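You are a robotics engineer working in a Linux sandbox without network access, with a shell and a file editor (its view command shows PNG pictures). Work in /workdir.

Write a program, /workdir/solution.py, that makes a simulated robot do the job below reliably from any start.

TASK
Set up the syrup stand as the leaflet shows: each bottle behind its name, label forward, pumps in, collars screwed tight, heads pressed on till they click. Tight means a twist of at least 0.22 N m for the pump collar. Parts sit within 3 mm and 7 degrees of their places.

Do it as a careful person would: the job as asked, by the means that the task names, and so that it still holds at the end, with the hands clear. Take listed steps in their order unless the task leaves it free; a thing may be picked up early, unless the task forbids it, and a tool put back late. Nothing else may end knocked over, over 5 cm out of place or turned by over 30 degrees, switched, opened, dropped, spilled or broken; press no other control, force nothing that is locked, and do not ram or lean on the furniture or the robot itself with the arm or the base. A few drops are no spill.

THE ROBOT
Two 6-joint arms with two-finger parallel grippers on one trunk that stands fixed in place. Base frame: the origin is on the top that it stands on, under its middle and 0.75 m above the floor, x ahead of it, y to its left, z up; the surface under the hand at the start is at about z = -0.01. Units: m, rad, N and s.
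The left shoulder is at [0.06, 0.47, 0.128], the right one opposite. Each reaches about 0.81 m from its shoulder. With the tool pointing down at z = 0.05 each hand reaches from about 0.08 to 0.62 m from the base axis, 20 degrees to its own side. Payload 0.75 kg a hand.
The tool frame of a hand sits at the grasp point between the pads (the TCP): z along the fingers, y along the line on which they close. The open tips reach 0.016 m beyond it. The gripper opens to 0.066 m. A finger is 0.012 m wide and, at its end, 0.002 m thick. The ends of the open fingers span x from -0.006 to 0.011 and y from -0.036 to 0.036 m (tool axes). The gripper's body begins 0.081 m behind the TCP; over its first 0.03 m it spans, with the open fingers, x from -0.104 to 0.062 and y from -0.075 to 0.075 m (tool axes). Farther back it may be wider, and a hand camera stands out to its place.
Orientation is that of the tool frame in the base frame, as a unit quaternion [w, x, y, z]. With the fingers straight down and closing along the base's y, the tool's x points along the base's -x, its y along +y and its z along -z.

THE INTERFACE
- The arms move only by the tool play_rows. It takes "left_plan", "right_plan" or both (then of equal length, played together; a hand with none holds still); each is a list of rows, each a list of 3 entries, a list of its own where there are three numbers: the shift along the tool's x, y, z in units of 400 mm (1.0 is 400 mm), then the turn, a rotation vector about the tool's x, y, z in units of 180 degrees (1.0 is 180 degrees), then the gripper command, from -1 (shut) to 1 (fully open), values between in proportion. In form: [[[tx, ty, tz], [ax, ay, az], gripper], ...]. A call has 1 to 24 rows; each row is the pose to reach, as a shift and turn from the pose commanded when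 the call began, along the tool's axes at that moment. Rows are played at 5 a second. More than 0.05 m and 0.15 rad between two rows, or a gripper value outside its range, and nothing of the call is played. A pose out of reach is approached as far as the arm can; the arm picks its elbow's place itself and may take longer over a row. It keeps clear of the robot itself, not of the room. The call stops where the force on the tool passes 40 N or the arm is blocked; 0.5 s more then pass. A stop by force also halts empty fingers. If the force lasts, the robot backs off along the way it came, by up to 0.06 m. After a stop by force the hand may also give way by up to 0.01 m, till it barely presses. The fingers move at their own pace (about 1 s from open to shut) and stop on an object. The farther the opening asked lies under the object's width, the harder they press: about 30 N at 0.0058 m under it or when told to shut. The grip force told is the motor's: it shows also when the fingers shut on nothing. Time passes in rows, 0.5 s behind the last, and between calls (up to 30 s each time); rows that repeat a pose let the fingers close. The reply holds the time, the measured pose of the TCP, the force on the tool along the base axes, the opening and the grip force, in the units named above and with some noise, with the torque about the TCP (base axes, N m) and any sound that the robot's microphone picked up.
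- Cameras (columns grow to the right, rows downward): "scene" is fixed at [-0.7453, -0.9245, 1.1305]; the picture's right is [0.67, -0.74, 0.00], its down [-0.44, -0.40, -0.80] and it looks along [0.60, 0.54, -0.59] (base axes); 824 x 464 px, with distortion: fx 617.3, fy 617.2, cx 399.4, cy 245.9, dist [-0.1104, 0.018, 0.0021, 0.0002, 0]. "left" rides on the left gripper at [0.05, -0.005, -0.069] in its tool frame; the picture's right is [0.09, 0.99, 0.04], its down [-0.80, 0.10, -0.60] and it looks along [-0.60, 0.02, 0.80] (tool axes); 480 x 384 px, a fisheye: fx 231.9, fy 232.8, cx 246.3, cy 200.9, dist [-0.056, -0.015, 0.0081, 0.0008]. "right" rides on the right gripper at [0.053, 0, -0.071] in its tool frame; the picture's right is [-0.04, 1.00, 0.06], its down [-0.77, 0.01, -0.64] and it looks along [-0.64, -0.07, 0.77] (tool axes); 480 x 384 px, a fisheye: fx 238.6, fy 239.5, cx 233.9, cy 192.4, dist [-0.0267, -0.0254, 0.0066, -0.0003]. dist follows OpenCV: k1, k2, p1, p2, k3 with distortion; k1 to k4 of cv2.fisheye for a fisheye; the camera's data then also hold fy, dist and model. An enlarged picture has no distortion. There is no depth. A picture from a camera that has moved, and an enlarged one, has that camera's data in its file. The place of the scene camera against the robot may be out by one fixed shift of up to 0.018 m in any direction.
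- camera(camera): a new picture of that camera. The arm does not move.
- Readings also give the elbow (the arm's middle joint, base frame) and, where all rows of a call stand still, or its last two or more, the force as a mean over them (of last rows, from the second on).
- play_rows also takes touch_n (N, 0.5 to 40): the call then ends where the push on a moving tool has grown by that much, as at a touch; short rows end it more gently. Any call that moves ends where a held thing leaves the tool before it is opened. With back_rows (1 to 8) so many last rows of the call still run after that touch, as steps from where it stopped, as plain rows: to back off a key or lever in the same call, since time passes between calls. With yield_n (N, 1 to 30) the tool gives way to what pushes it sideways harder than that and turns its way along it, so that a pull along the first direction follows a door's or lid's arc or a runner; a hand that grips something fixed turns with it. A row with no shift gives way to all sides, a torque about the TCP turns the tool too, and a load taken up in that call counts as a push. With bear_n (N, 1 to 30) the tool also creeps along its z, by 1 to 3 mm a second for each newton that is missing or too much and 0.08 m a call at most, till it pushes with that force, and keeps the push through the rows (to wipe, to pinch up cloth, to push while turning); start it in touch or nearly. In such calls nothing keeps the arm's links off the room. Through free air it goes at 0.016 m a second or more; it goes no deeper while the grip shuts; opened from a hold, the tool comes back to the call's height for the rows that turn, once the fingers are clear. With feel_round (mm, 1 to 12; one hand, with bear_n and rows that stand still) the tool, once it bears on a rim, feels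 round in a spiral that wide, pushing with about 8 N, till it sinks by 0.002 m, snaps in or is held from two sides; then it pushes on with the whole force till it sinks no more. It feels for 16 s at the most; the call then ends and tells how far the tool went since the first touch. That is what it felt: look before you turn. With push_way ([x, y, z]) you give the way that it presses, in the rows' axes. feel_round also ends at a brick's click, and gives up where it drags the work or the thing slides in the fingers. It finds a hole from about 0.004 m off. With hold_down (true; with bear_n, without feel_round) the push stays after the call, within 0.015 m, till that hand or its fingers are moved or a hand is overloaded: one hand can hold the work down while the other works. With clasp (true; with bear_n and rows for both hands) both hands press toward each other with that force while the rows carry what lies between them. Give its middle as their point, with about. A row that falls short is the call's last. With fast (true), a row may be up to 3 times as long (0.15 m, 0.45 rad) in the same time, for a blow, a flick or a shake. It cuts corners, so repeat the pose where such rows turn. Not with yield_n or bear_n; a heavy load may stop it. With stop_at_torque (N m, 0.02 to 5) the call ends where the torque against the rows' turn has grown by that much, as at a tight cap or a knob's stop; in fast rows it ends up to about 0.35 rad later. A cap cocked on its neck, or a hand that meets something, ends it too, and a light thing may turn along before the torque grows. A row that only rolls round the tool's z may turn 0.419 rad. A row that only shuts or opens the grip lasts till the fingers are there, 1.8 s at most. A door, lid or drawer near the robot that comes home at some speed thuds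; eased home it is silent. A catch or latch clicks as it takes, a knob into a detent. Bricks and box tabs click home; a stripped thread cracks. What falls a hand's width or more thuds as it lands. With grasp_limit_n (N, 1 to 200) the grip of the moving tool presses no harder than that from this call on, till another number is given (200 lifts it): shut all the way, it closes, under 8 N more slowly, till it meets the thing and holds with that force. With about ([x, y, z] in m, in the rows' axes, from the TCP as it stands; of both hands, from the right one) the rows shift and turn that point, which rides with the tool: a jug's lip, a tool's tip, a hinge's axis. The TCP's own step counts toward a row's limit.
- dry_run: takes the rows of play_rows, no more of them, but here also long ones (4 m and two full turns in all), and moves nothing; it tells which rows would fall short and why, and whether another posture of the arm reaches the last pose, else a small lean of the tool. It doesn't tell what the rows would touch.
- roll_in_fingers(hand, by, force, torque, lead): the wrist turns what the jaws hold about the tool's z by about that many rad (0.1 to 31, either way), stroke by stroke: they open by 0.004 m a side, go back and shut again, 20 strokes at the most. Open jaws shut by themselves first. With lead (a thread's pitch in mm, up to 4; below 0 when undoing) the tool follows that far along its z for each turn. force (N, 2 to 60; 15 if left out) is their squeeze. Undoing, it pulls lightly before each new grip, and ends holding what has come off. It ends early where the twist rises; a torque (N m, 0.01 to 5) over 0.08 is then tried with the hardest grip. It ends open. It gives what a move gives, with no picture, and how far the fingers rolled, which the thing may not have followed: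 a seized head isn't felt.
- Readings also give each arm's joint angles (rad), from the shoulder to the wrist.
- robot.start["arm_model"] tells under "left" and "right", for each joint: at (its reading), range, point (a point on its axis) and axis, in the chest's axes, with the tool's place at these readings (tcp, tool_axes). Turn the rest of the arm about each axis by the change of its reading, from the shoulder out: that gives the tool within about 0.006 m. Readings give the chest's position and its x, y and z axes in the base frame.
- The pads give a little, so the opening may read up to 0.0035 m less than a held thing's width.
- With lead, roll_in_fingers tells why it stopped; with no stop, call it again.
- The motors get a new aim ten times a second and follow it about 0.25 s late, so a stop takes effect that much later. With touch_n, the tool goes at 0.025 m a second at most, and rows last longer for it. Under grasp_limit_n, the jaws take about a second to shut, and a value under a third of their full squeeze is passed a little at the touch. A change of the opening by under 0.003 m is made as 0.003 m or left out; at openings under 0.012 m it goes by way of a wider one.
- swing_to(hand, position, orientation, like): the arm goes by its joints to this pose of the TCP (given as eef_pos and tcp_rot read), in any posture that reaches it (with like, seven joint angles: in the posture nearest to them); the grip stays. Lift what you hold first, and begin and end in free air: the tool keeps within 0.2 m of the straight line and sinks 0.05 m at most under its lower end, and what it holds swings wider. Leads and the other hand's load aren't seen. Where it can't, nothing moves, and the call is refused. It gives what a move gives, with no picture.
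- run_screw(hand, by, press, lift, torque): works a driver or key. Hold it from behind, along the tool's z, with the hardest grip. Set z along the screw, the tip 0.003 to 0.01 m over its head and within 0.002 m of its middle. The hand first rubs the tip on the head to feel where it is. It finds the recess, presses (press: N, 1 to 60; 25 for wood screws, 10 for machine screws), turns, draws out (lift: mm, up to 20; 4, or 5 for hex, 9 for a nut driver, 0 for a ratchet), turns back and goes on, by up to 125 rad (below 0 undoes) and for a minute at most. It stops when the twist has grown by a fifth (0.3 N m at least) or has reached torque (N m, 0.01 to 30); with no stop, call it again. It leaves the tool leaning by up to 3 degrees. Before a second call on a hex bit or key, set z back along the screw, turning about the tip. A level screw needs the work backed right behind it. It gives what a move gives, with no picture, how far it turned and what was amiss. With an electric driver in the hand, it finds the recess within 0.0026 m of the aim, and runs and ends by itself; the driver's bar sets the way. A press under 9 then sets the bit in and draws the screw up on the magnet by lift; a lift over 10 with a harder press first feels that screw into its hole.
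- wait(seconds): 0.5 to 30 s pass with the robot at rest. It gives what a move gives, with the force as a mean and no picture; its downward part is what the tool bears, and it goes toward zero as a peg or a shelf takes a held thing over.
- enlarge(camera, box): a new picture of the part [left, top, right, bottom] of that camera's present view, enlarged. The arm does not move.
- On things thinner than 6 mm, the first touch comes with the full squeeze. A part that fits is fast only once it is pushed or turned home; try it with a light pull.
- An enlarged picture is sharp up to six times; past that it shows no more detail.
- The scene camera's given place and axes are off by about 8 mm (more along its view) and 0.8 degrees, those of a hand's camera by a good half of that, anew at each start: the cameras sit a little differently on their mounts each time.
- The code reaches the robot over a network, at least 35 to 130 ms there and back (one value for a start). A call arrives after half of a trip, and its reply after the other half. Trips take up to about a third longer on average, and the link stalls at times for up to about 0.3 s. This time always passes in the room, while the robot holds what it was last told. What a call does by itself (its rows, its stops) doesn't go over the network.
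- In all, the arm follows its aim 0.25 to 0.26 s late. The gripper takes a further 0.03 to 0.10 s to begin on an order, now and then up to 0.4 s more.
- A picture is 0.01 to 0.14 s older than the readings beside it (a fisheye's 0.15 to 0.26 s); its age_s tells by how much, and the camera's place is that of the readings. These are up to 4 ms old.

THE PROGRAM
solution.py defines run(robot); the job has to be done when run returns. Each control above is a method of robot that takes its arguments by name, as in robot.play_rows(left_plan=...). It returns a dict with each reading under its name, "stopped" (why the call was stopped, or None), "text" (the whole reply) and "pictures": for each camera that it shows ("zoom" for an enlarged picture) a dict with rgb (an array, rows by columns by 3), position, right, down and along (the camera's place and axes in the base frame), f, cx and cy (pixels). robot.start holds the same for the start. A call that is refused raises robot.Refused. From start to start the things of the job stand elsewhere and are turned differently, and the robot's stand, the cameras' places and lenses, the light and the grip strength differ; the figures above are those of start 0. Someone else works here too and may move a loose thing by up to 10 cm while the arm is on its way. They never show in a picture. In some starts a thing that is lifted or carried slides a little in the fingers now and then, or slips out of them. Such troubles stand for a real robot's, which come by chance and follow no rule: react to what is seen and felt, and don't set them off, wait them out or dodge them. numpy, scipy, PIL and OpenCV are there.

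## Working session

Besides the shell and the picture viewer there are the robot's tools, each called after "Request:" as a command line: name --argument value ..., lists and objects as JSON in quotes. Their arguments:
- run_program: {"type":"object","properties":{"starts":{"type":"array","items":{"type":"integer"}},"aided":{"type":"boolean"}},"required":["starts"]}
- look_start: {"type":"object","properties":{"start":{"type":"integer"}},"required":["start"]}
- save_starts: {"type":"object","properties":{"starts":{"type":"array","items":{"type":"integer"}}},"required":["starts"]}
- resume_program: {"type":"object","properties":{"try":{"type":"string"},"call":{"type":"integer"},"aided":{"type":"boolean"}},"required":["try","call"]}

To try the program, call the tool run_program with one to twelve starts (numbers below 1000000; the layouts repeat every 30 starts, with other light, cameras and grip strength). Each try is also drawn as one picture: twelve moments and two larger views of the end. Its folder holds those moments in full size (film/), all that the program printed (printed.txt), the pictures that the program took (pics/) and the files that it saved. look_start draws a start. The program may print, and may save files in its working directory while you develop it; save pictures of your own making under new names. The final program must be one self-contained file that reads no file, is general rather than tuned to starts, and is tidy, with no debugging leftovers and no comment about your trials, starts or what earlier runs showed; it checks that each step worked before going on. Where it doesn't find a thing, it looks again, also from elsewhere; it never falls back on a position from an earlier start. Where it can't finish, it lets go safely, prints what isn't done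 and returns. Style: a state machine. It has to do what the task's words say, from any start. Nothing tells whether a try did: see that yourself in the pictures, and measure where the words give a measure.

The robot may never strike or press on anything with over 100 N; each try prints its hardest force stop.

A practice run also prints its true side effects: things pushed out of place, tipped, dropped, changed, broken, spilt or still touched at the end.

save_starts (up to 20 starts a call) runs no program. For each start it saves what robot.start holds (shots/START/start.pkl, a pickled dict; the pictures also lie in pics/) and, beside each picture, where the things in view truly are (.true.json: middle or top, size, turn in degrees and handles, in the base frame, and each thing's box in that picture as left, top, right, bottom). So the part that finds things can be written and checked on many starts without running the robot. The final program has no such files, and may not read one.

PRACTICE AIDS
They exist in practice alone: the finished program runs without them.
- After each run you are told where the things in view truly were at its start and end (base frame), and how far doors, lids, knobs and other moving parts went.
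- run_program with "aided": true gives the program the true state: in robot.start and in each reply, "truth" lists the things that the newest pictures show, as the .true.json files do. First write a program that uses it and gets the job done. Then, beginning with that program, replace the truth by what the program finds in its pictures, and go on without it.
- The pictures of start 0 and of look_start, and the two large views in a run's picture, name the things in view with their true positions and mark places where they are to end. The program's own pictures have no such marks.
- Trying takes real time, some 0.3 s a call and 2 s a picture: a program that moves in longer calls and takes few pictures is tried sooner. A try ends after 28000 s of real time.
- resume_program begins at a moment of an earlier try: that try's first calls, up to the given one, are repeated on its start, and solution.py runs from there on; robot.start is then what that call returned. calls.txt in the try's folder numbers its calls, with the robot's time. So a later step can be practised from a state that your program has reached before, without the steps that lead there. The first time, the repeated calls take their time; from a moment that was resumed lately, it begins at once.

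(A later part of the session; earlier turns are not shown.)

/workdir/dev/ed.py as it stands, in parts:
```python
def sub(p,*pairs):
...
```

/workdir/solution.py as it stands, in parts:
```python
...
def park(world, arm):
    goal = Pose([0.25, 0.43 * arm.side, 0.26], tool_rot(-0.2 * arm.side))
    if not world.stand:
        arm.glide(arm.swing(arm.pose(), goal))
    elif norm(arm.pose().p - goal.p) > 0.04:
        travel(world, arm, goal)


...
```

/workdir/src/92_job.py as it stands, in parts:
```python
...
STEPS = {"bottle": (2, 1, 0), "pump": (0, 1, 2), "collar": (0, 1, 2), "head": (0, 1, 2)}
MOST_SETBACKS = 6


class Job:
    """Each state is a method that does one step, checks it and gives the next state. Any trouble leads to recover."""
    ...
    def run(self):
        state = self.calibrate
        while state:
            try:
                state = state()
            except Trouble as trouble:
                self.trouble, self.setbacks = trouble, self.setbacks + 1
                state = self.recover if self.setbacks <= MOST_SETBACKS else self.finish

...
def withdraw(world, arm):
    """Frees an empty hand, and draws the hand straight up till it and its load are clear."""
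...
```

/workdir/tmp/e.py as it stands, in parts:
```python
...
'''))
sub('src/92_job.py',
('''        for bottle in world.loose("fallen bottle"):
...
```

```bash
cd /workdir && cat src/1_geometry.py src/2_arm.py
```

```text
"""Sets up the syrup stand: bottles behind their names, pumps in, collars screwed tight, heads pressed on.

The arms are first calibrated on the stand, and the parts are found with the hands' cameras. Each part is then
measured, taken, measured again in the fingers, fitted and checked. The state machine is the class Job, at the end.
"""

import collections
import contextlib
import functools
import itertools

import cv2
import numpy as np
from scipy.ndimage import gaussian_filter1d
from scipy.spatial.transform import Rotation

# ------------------------------------------------------------------ geometry

MM = 0.001
DEG = np.pi / 180
EX, EY, EZ = np.eye(3)
DOWN = np.diag([-1.0, 1.0, -1.0])
norm = np.linalg.norm


class Trouble(Exception):
    """A step did not go as it should."""


def unit(v):
    return v / (norm(v, axis=-1, keepdims=True) + 1e-12)


def wrap(angle):
    return (angle + np.pi) % (2 * np.pi) - np.pi


def heading(v):
    return np.arctan2(v[1], v[0])


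def level(angle):
    """The level unit vector of a heading."""
    return np.array([np.cos(angle), np.sin(angle), 0.0])


def eased(count):
    """Shares of a way that begin and end slowly."""
    return (1 - np.cos(np.pi * np.arange(1, count + 1) / count)) / 2


def corners(middle, size):
    return np.add(middle, np.array(list(itertools.product((-0.5, 0.5), repeat=3))) * size)


def rotm(vector):
    return cv2.Rodrigues(np.asarray(vector, float))[0]


def rotv(matrix):
    return Rotation.from_matrix(matrix).as_rotvec()


def rz(angle):
    return rotm(EZ * angle)


class Pose:
    """A rigid frame: its origin p and its axes R (as columns)."""

    def __init__(self, p=(0, 0, 0), R=None):
        self.p = np.array(p, float)
        self.R = np.eye(3) if R is None else R

    def __matmul__(self, other):
        return Pose(self.p + self.R @ other.p, self.R @ other.R)

    def __call__(self, points):
        return np.asarray(points, float) @ self.R.T + self.p

    def inv(self):
        return Pose(-self.R.T @ self.p, self.R.T)

    def moved(self, shift, turn=(0, 0, 0)):
        """Shifted along, and turned in place about, the outer axes."""
        return Pose(self.p + shift, rotm(turn) @ self.R)

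    def raised(self, height):
        return Pose(self.p + height * EZ, self.R)

    def turned(self, angles):
        """A list of this pose, turned about its own z by each of the angles."""
        return [self @ Pose(R=rz(angle)) for angle in angles]

    def to(self, other):
        """The shift and turn (six numbers) that lead to the other pose."""
        return np.r_[other.p - self.p, rotv(other.R @ self.R.T)]

    def upright(self):
        return Pose(self.p, rz(self.yaw))

    @property
    def yaw(self):
        return np.arctan2(self.R[1, 0] - self.R[0, 1], self.R[0, 0] + self.R[1, 1])

    @property
    def tilt(self):
        return np.arccos(np.clip(self.R[2, 2], -1, 1))


def line(start, end, pace):
    """Poses that ease along a straight line, about pace apart."""
    way = start.to(end)
    count = int(max(norm(way[:3]) / pace, norm(way[3:]) / 0.09)) + 2
    return [start.moved(share * way[:3], share * way[3:]) for share in eased(count)]


def tool_rot(yaw, pitch=0.0, bank=0.0):
    """Tool axes: the camera faces yaw; the fingers lean that way by pitch and to the left by bank."""
    return rz(yaw) @ rotm([bank, -pitch, 0.0]) @ DOWN


def tool_angles(R):
    yaw = Pose(R=R @ DOWN).yaw
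    lean = rotv(rz(-yaw) @ R @ DOWN)
    return np.array([yaw, -lean[1], lean[0]])


# ---------------------------------------------------------------------- arms

JOINTS = [0, 1, 3, 4, 5, 6]
JOINT_AXES = [EZ, EY, EY, EX, EY, EX]
FLANGE = np.array([[0.0, 0, 1], [0, 1, 0], [-1, 0, 0]])
FULL_GAP = 0.066
# The joints' stiffness (N m a rad), how far gravity draws them from their aims, and how far friction holds them back.
STIFFNESS = np.array([200, 290, 270, 90, 110, 40])
SAG = np.array([0, -22.5, -10, 8, -1, 0]) * 1e-3
FRICTION, FRICTION_OF_LOAD = 2e-3, 0.52
# The gravity torque (N m) against which the shoulder still lifts.
SHOULDER_STRENGTH = 8.9
# What is calibrated of an arm: joint offsets, shift and turn of the camera, sag of four joints, lean of the base.
ARM_ERROR_SPREAD = np.r_[np.array([2, 1, 1, 4, 4, 4]) * DEG, [5 * MM] * 3, [0.45 * DEG] * 3, [0.3 * DEG] * 6]


class Link:
    """The connection to the robot, with its latest readings."""

    def __init__(self, robot):
        self.robot = robot
        self.readings, self.sounds = robot.start, ""

    def call(self, control, **arguments):
        try:
            reply = getattr(self.robot, control)(**arguments)
        except self.robot.Refused as refusal:
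            raise Trouble(f"{control} was refused: {refusal}") from None
        if "time_s" in reply:
            self.readings = reply
            self.sounds += "".join(row for row in reply["text"].splitlines() if row.startswith("heard"))
        return reply

    def clicked(self):
        return "snap" in self.sounds or "click" in self.sounds


def camera_pose(picture):
    axes = np.array([picture["right"], picture["down"], picture["along"]]).T
    return Pose(picture["position"], Rotation.from_matrix(axes).as_matrix())


def gravity_loads(q):
    """How much of its greatest gravity load each joint bears, roughly."""
    upper, fore = np.cos(np.cumsum(q[1:3]))
    hand = np.cos(q[4]) * fore - np.sin(q[4]) * np.cos(q[3]) * np.sin(q[1] + q[2])
    roll = np.sin(q[4]) * np.sin(q[3]) * fore
    return np.array([0, 0.7 * upper + 0.45 * fore + 0.1 * hand, fore + 0.2 * hand, roll, hand, 0])


class Arm:
    """One arm. Poses given to and by it are true poses: the calibrated errors are taken off here."""

    def __init__(self, link, name):
        self.link, self.name = link, name
        start = link.robot.start
        model, chest = start["arm_model"][name], np.array(start["chest position"])
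        points = np.array(model["point"]) + chest
        tool = Pose(model["tcp"] + chest, Rotation.from_matrix(np.array(model["tool_axes"]).T).as_matrix())
        self.shoulder = points[1]
        self.side = np.sign(self.shoulder[1])
        self.lengths = [0, norm(points[3] - points[1]), norm(points[5] - points[3]), 0, 0, norm(tool.p - points[5])]
        q = self.inverse(tool)
        self.signs = np.sign((self.chain(q)[2] * np.array(model["axis"])[JOINTS]).sum(1))
        self.zero = q - self.signs * np.array(model["at"])[JOINTS]
        self.limits = np.sort(self.zero + self.signs * np.array(model["range"])[JOINTS].T, axis=0)
        self.lens = start["pictures"][name]
        self.told_mount = tool.inv() @ camera_pose(self.lens)
        self.errors = np.zeros(len(ARM_ERROR_SPREAD))
        self.aim, self.bias = tool, np.zeros(6)
        self.opening = FULL_GAP
        self.held, self.in_hand = None, None

    # kinematics

    def chain(self, q):
        """The tool's pose, and a point and the axis of each joint."""
        p, R, points, axes = self.shoulder, np.eye(3), [], []
        for angle, axis, length in zip(q, JOINT_AXES, self.lengths):
            points.append(p)
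            axes.append(R @ axis)
            R = R @ rotm(axis * angle)
            p = p + length * R[:, 0]
        return Pose(p, R @ FLANGE), np.array(points), np.array(axes)

    def forward(self, q):
        return self.chain(q)[0]

    def wrist(self, pose):
        return pose.p - self.lengths[5] * pose.R[:, 2] - self.shoulder

    def drawn_in(self, pose):
        """The pose, brought toward the shoulder if it is too far."""
        wrist = self.wrist(pose)
        reach = np.sqrt(max((0.977 * sum(self.lengths[1:3])) ** 2 - wrist[2] ** 2, 0))
        return pose.moved(min(0, reach - norm(wrist[:2])) * level(heading(wrist)))

    def inverse(self, pose):
        """Joint angles with the elbow up; the elbow is straight where the pose is too far."""
        upper, fore = self.lengths[1:3]
        wrist = self.wrist(pose)
        elbow = np.arccos(np.clip((wrist @ wrist - upper**2 - fore**2) / (2 * upper * fore), -1, 1))
        waist = heading(wrist)
        lift = -np.arctan2(wrist[2], norm(wrist[:2])) - np.arctan2(fore * np.sin(elbow), upper + fore * np.cos(elbow))
        W = (rz(waist) @ rotm(EY * (lift + elbow))).T @ pose.R @ FLANGE.T
        return np.array([waist, lift, elbow, np.arctan2(W[1, 0], -W[2, 0]),
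                         np.arccos(np.clip(W[0, 0], -1, 1)), np.arctan2(W[0, 1], W[0, 2])])

    def jacobian(self, q, point):
        _, points, axes = self.chain(q)
        return np.vstack([np.cross(axes, point - points).T, axes.T])

    def ease(self, pose):
        """How far (rad) the pose is from a joint's limit, a straight elbow or a straight wrist."""
        q = self.inverse(pose)
        read = q - self.errors[:6]
        return min((read - self.limits[0]).min() - 0.06, (self.limits[1] - read).min() - 0.06,
                   q[2] - 0.42, q[4] - 0.4, 1.4 - abs(q[3]))

    def sag(self, q, weight):
        """How far gravity draws the joints from their aims, with a weight (N) on the tool."""
        return SAG * gravity_loads(q) + self.jacobian(q, self.forward(q).p)[2] * weight / STIFFNESS

    def strain(self, pose, weight):
        return abs(self.sag(self.inverse(pose), weight)[1]) * STIFFNESS[1] / SHOULDER_STRENGTH

    def true_forward(self, q, errors=None):
        """Where the tool truly is at these readings."""
        errors = self.errors if errors is None else errors
        tool = self.forward(q + errors[:6] + np.r_[0, errors[12:16], 0] * gravity_loads(q))
        lean = rotm(np.r_[errors[16:], 0])
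        return Pose(self.shoulder - lean @ self.shoulder, lean) @ tool

    def readings_for(self, pose):
        q = self.inverse(pose)
        guess = q - self.errors[:6]
        return guess + wrap(q - self.inverse(self.true_forward(guess)))

    def mount(self, errors=None):
        """The camera's true pose in the tool frame."""
        errors = self.errors if errors is None else errors
        return self.told_mount.moved(errors[6:9], errors[9:12])

    def camera_joints(self, told):
        """The joint readings that go with the told pose of the camera."""
        return self.inverse(told @ self.told_mount.inv())

    # readings

    def reading(self, what):
        return np.array(self.link.readings[f"{self.name}_{what}"], float)

    def joints(self):
        """The joint readings, refined by the finer reading of the tool's place."""
        q = self.zero + self.signs * self.reading("joint angles")[JOINTS]
        told = Pose(self.reading("eef_pos"), Rotation.from_quat(np.roll(self.reading("tcp_rot"), -1)).as_matrix())
        weight = np.repeat([6.0, 0.6], 3)
        J = self.jacobian(q, told.p) * weight[:, None]
        return q + np.linalg.solve(J.T @ J + np.eye(6), J.T @ (self.forward(q).to(told) * weight))

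    def pose(self):
        return self.true_forward(self.joints())

    def gap(self):
        return float(self.reading("finger_gap"))

    def empty(self):
        return self.gap() < 3 * MM

    def support(self):
        """The upward force on the tool; friction makes up to 7 N of it."""
        return self.reading("contact_force")[2]

    # motion

    def send(self, aims, **options):
        """Plays motor aims (poses) as rows. Gives why the robot stopped, or None."""
        poses = []
        for aim in aims:
            last = poses[-1] if poses else self.aim
            step = last.to(aim)
            count = int(max(norm(step[:3]) / 0.048, norm(step[3:]) / 0.145)) + 1
            poses += [last.moved(*np.split(step * (i + 1) / count, 2)) for i in range(count)]
        grip = float(np.clip(2 * self.opening / FULL_GAP - 1, -1, 1))
        for first in range(0, len(poses), 24):
            steps = [self.aim.inv() @ pose for pose in poses[first:first + 24]]
            rows = [[(step.p / 0.4).tolist(), (rotv(step.R) / np.pi).tolist(), grip] for step in steps]
            reply = self.link.call("play_rows", **{f"{self.name}_plan": rows}, **options)
            self.aim = self.aim @ steps[-1]
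            self.aim.R = Rotation.from_matrix(self.aim.R).as_matrix()
            if reply["stopped"] or "out of reach" in reply["text"]:
                self.aim = self.forward(self.joints())
                self.anchor()
                return reply["stopped"] or "out of reach"
        return None

    def anchor(self):
        """Gives the motors a known aim that holds the arm where it is: rows are relative, and their sum drifts."""
        q, like = self.joints(), np.zeros(7)
        like[JOINTS], self.bias = self.signs * (q - self.zero), np.zeros(6)
        aim = self.forward(q + self.lead(q, 0))
        with contextlib.suppress(Trouble):
            self.link.call("swing_to", hand=self.name, position=aim.p.tolist(), like=like.tolist(),
                           orientation=np.roll(Rotation.from_matrix(aim.R).as_quat(), 1).tolist())
            self.aim = aim

    def lead(self, q, ways, push=0.0):
        """How far the aims lie ahead of joints that move in some ways (-1 to 1), while the tool pushes down (N)."""
        sag = self.sag(q, (self.held.weight if self.held else 0) - push)
        return sag + ways * (FRICTION + FRICTION_OF_LOAD * abs(sag)) + self.bias

    def drive(self, path, push=0.0, learn=0.5, **options):
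        """Leads the joints along a path of readings. A share of the miss at its end is made up for from then on."""
        last, ways, aims = self.joints(), np.zeros(6), []
        for q in path:
            ways = np.clip(ways + (q - last) / 0.0012, -1, 1)
            aims.append(self.forward(q + self.lead(q, ways, push)))
            last = q
        stopped = self.send(aims, **options)
        if not stopped:
            self.bias = np.clip(self.bias + learn * (last - self.joints()), -0.015, 0.015)
        return stopped

    def follow(self, poses, **options):
        return self.drive([self.readings_for(pose) for pose in poses], **options)

    def sweep(self, start, end):
        """Poses on a way round the shoulder on which the tool keeps its lean."""
        ends = []
        for pose in (start, end):
            q, (yaw, pitch, bank) = self.inverse(pose), tool_angles(pose.R)
            wrist = self.wrist(pose)
            ends.append(np.array([q[0], norm(wrist[:2]), wrist[2], q[0] - q[5] + wrap(yaw - q[0] + q[5]), pitch, bank]))
        poses = []
        for share in eased(int(max(norm(end.p - start.p) / 0.022, norm((ends[1] - ends[0])[3:]) / 0.1)) + 2):
            waist, out, up, *angles = ends[0] + share * (ends[1] - ends[0])
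            R = tool_rot(*angles)
            poses.append(Pose(self.shoulder + out * level(waist) + up * EZ + self.lengths[5] * R[:, 2], R))
        return poses

    def swing(self, start, end):
        """Poses on the way that the joints go most simply."""
        first, last = self.inverse(start), self.inverse(end)
        count = int(max(norm(end.p - start.p) / 0.032, abs(last - first).max() / 0.1)) + 2
        return [self.forward(first + share * (last - first)) for share in eased(count)]

    def glide(self, poses):
        """Goes through free air."""
        self.insist(self.follow(poses) or self.support() > 13 and "it rests on something")

    def move(self, goal, pace=0.015):
        self.glide(line(self.pose(), goal, pace))

    def insist(self, stopped):
        if stopped:
            raise Trouble(f"the {self.name} arm was stopped: {stopped}")

    def off(self, goal, point):
        """The shift of a point of the tool, and the turn, that lead to the goal."""
        pose = self.pose()
        return np.r_[goal(point) - pose(point), pose.to(goal)[3:]]

    def nudge(self, goal, point, rise, **options):
        """A small move that brings a point of the tool in line with its place at the goal, while it rises or sinks."""
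        weight = 1 / np.array([0.2 * MM, 0.2 * MM, 3 * MM, 0.4 * DEG, 0.4 * DEG, 0.4 * DEG])
        effort = 1 / np.array([0.02, 0.002, 0.004, 0.02, 0.02, 0.03])
        q, off = self.joints(), self.off(goal, point) * [1, 1, 0, 1, 1, 1]
        J = self.jacobian(q + self.errors[:6], self.pose()(point))
        weighted = J * weight[:, None]
        step = np.linalg.solve(weighted.T @ weighted + np.diag(effort**2), weighted.T @ (off * weight))
        step += np.linalg.solve(J, np.r_[rise * EZ, 0, 0, 0])
        shares = np.linspace(0, 1, 3 + int(abs(rise) / (3 * MM)))[1:]
        self.insist(self.drive([q + share * step for share in shares], **options))

    def settle(self, goal, point, within=0.5 * MM, tries=6):
        for _ in range(tries):
            off = self.off(goal, point)
            rise = off[2] if abs(off[2]) > within + MM else 0.0
            if norm(off[:2]) < within and not rise and norm(off[3:]) < 0.8 * DEG:
                return
            self.nudge(goal, point, rise, learn=0.35)

    def lower(self, goal, point, push=3.0, step=4 * MM, free=np.inf):
        """Goes down in steps to the goal, or till it is borne against a push (N). Gives the height that is left.

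        Nothing is met higher than free above the goal.
        """
        height, pushing = -self.off(goal, point)[2], 0.0
        while height > MM and self.support() < push + 14 and pushing <= push + 4 * (self.support() < 5):
            before, down = height, np.clip(height, 2 * MM, step)
            self.nudge(goal, point, -down, push=pushing, learn=0.35 * (height - down > free))
            height = -self.off(goal, point)[2]
            pushing = pushing + push / 2 if before - height < 0.3 * down else 0.0
        return height

    def relax(self):
        """Stops pushing."""
        self.insist(self.drive([self.joints()] * 2, learn=0))

    def grip(self, opening):
        """Moves the fingers to an opening (m); 0 shuts them with all their force."""
        self.opening = opening
        self.insist(self.send([self.aim] * 3))
```

```bash
cd /workdir && cat src/91_screwing.py
```

```text
# ------------------------------------------------------------------ screwing

STROKE_STEP = 7.5
# Twists as the wrist reads them, with its own friction: the collar has met its seat; it is tight, with a margin.
SEATED_TWIST, TIGHT_TWIST = 0.12, 0.38


def gauge_collar(world, arm, slot):
    """Measures a collar on its pump. Gives how much higher it stands than when it is tight."""
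    pump, collar, scale = world.fitted("pump", slot), world.fitted("collar", slot), world.scale
    view = close_view(world, arm, pump, 0.012)
    if not measure(world, pump, view, 0.008, tilt=DEG):
        raise Lost(pump, "is not where it was")
    heights = np.arange(PUMP_SEAT, PUMP_STEP, 0.25 * MM)
    near_side = COLLAR_HOLE * level(heading(pump.pose.inv()(view.camera.p))) + heights[:, None] * EZ
    _, green, blue = np.log(sample(view.rgb, view.pixels(pump.pose(scale * near_side))) + 8).T
    fading = -gaussian_filter1d(green - blue, 3, order=1)
    if fading.max() < 0.04:
        raise Lost(collar, "is not on the pump")
    foot = heights[fading.argmax()] - COLLAR_HEIGHT
    collar.pose = Fit(fitted_collar_outline, scale, view, Pose(pump.pose(scale * foot * EZ)),
                      [MM, MM, 0.1 * MM, 1e-4, 1e-4, 1e-4], 1.5 * MM).pose
    return scale * (foot - COLLAR_SEAT)


def plan_stroke(world, arms, collar):
    """An arm, and its holds along the longest turn that it can give a collar, with the tool as upright as may be."""
    planner, strokes = GripPlanner(world, arms, collar, collar.slot), []
    for pitch, arm in itertools.product((0, 8, 16, 24, 32, -8), arms):
        holds, last = [], np.zeros(6)
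        for azimuth in np.arange(360, -360, -STROKE_STEP):
            hold = planner.hold(azimuth, pitch)
            tool = Pose(collar.pose.p) @ hold
            q, free = arm.inverse(tool), planner.merit(planner.at_target[arm], tool, 0.02) > 0.1
            holds = (holds if abs(q - last).max() < 0.5 else []) + [hold] if free else []
            strokes.append((min(len(holds), 44) - abs(pitch) / 2, arm, holds))
            last = q
    _, arm, holds = max(strokes, key=lambda stroke: stroke[0])
    if len(holds) < 6:
        raise Trouble("no arm can turn the collar")
    return arm, holds


def twist(arm):
    """The torque about the upright, by the last joint alone, which has the least friction."""
    axis = arm.forward(arm.joints()).R[:, 2]
    return arm.reading("ft_torque") @ axis / axis[2]


def run_collar_down(world, arm, axis, holds):
    """One stroke with the collar in the fingers. Whether it has met its seat."""
    sinking = world.scale * THREAD_LEAD * STROKE_STEP / 360
    poses = [axis.raised(-number * sinking) @ hold for number, hold in enumerate(holds)]
    stopped = arm.follow(poses[1:], push=2.0, learn=0, stop_at_torque=SEATED_TWIST)
    if stopped and "torque" in stopped:
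        return True
    arm.insist(stopped)
    return twist(arm) > SEATED_TWIST


def tighten(arm, axis):
    """Turns a seated collar on in small steps, then its bottle back to the middle of its play. Whether it got tight."""
    hold = axis.inv() @ arm.pose()
    for turned in axis.turned(-np.arange(1, 25) * 1.5 * DEG):
        if arm.ease(turned @ hold) < 0:
            break
        arm.insist(arm.follow([turned @ hold], learn=0))
        if twist(arm) > TIGHT_TWIST:
            arm.insist(arm.follow([pose @ hold for pose in turned.turned(np.array([1.5, 3, 4.5]) * DEG)], learn=0))
            return True
    return False


def screw_collar(world, arms, slot):
    """Turns a collar down stroke by stroke till it is tight."""
    collar = world.fitted("collar", slot)
    arm, holds = plan_stroke(world, arms, collar)
    make_room(world, arms, arm)
    arm.opening = open_gap(world, collar)
    approach(world, arm, Pose(collar.pose.p).raised(0.02) @ holds[0])
    if gauge_collar(world, arm, slot) > THREAD_LENGTH + 5 * MM:
        raise Misplaced(collar, "stands too high")
    for _ in range(4 + int(4 * 360 / STROKE_STEP / len(holds))):
        axis = Pose(collar.pose.p)
        arm.move(axis @ holds[0], 0.008)
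        arm.settle(axis @ holds[0], PINCH, 0.7 * MM, 3)
        arm.grip(0)
        if not grasps(world, arm, collar):
            raise Trouble("the fingers don't close on the collar")
        tight = run_collar_down(world, arm, axis, holds) and tighten(arm, axis)
        arm.grip(open_gap(world, collar))
        reached = min(range(len(holds)), key=lambda number: norm(arm.readings_for(axis @ holds[number]) - arm.joints()))
        arm.insist(arm.follow([axis @ hold for hold in holds[reached::-1] + holds[:1]]))
        if gauge_collar(world, arm, slot) < 2 * MM and tight:
            return arm.move(arm.pose().raised(0.02), 0.008)
        if tight:
            break
    raise Trouble("the collar doesn't run down its thread")
```

```bash
cd /workdir && python3 - <<'E'
import sys; sys.path.insert(0,'dev')
from ed import sub
sub('src/92_job.py',
 ('''MOST_SETBACKS = 6
''','''MOST_SETBACKS = 6
# A fit or a search that breaks down on a poor picture is a setback like any other.
SETBACKS = (Trouble, ValueError, LookupError, cv2.error)
'''),
 ('''            except Trouble as trouble:''','''            except SETBACKS as trouble:'''),
 ('''            with contextlib.suppress(Trouble):
                withdraw(world, arm)''','''            with contextlib.suppress(*SETBACKS):
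                withdraw(world, arm)'''),
 ('''            with contextlib.suppress(Trouble):
                park(world, arm)''','''            with contextlib.suppress(*SETBACKS):
                park(world, arm)'''))
E
./mk && python3 dev/lint.py; grep -n '#\|"""' src/3_vision.py src/4_shapes.py src/5_spotting.py | cut -d: -f3- ; grep -n "print\|open(\|pickle\|truth" solution.py
```

```text
2238 solution.py
unused []
undefined []
# -------------------------------------------------------------------- seeing
    """The image's values at an array of pixel places; zero outside of it."""
    """Pixel places of points that are given in the camera's frame."""
    """A picture from a hand's camera, with the camera's true pose."""
        """Takes what a convex body, given by its corners, covers out of use."""
        """Pixels to the metre at a point."""
        """The picture in shares of the table's colour."""
        """Pixel places of edge samples and the directions across them, from the inner side out."""
        """Looks across each sample for its change of colour. Gives places, directions, seen, found."""
        """How well the edges match the picture under each of the shifts."""
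    """An enlarged view that takes in the points."""
    """The slope's part along the expected step of colour; all of it where none is expected."""
    """The edges of an outline that face the camera, in the base frame."""
    """The poses that match best, each unlike the others, of some poses under a grid of shifts along two axes."""
    """Lays an outline on the edges in a view.
    """
        """How far (pixels) the outline's points lie from their edges, and how that changes with the pose."""
    """A ramp from 0 at start to 1 at end."""
    """The edges of a picture as complex numbers: near 1 in size where there is one, at twice the angle across it."""
    """How much each pixel looks like each flavour's colour, like gold, black and steel; its lightness and grain."""
    """A level grid over the table, on which views are laid."""
        """A hue in the mean of the views at one height: what truly lies that high comes out sharp."""
        """The mean of a layer over a ring around each cell."""
        """The mean of a layer over a rectangle, given by two ranges, that is turned about each cell."""
        """The value of a layer at an offset from each cell."""
        """How well a layer of grain runs along some edge samples that are laid about each cell."""
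        """The scores and places of the peaks, the highest first."""
# -------------------------------------------------------------------- shapes
# Sizes are those of a set of scale 1; the scale is measured. An edge sample is a row of twelve
# numbers: its place, its direction, the way out of the face, and the step of colour met that way.
# A bottle's own frame in that of a fallen bottle, which lies on the table under the syrup's middle, the neck toward -y.
# Sections from the shoulder to the lip: half width, rounding, height.
    """The step from a colour to a grey of the same brightness."""
    """The four sides of a rectangle."""
    """How squarely the way out of each sample points at the eye."""
    """The two sides of a round rod as the eye sees them."""
    """The silhouette, from above, of a body between two rings."""
    """Whether a turned body lies before the points as the eye sees them, or with way -1 behind them."""
    """The stand's top: its origin is the middle of it, and the name plates lie toward -y."""
    """The two sides of an upright body with a rounded square for its section."""
    """The glass, and the syrup, which fades toward its edges. Origin: the middle of the foot; the label faces -y."""
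    """Where the lines of sight through the samples pass a height."""
    """A pump from some height up. Origin: the end of its tube."""
    """Origin: the middle of the collar's open foot."""
    """Origin: the middle of the head's foot; the spout points along -y."""
    """An upright solid with a rounded rectangle for its section: middle, half sizes, rounding."""
# Sections through a finger in the tool frame (mm): z, x from and to, y from and to beyond half the gap.
    """The corners of convex pieces that cover the fingers."""
    """Points over the faces of a box."""
# The rail, the motor, the housing that stands out in front, and the camera.
# ------------------------------------------------------------------ spotting
# Rough poses from colours, the likeliest first. Each is checked by a closer look before it is believed.
    """Poses of the stand, each with its order of names: two plates with the third colour between them."""
    """Poses at the peaks of scores that are given for each of some headings."""
    """Poses of fallen bottles; the neck may be at either end."""
    """Poses of the holder: a bar of bluish steel with the round, warmer flanges of three pumps on it."""
2219:            print(f"Not done: {', '.join(undone)}. Last trouble: {self.trouble}.")
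2221:            print("The syrup stand is set up.")
```

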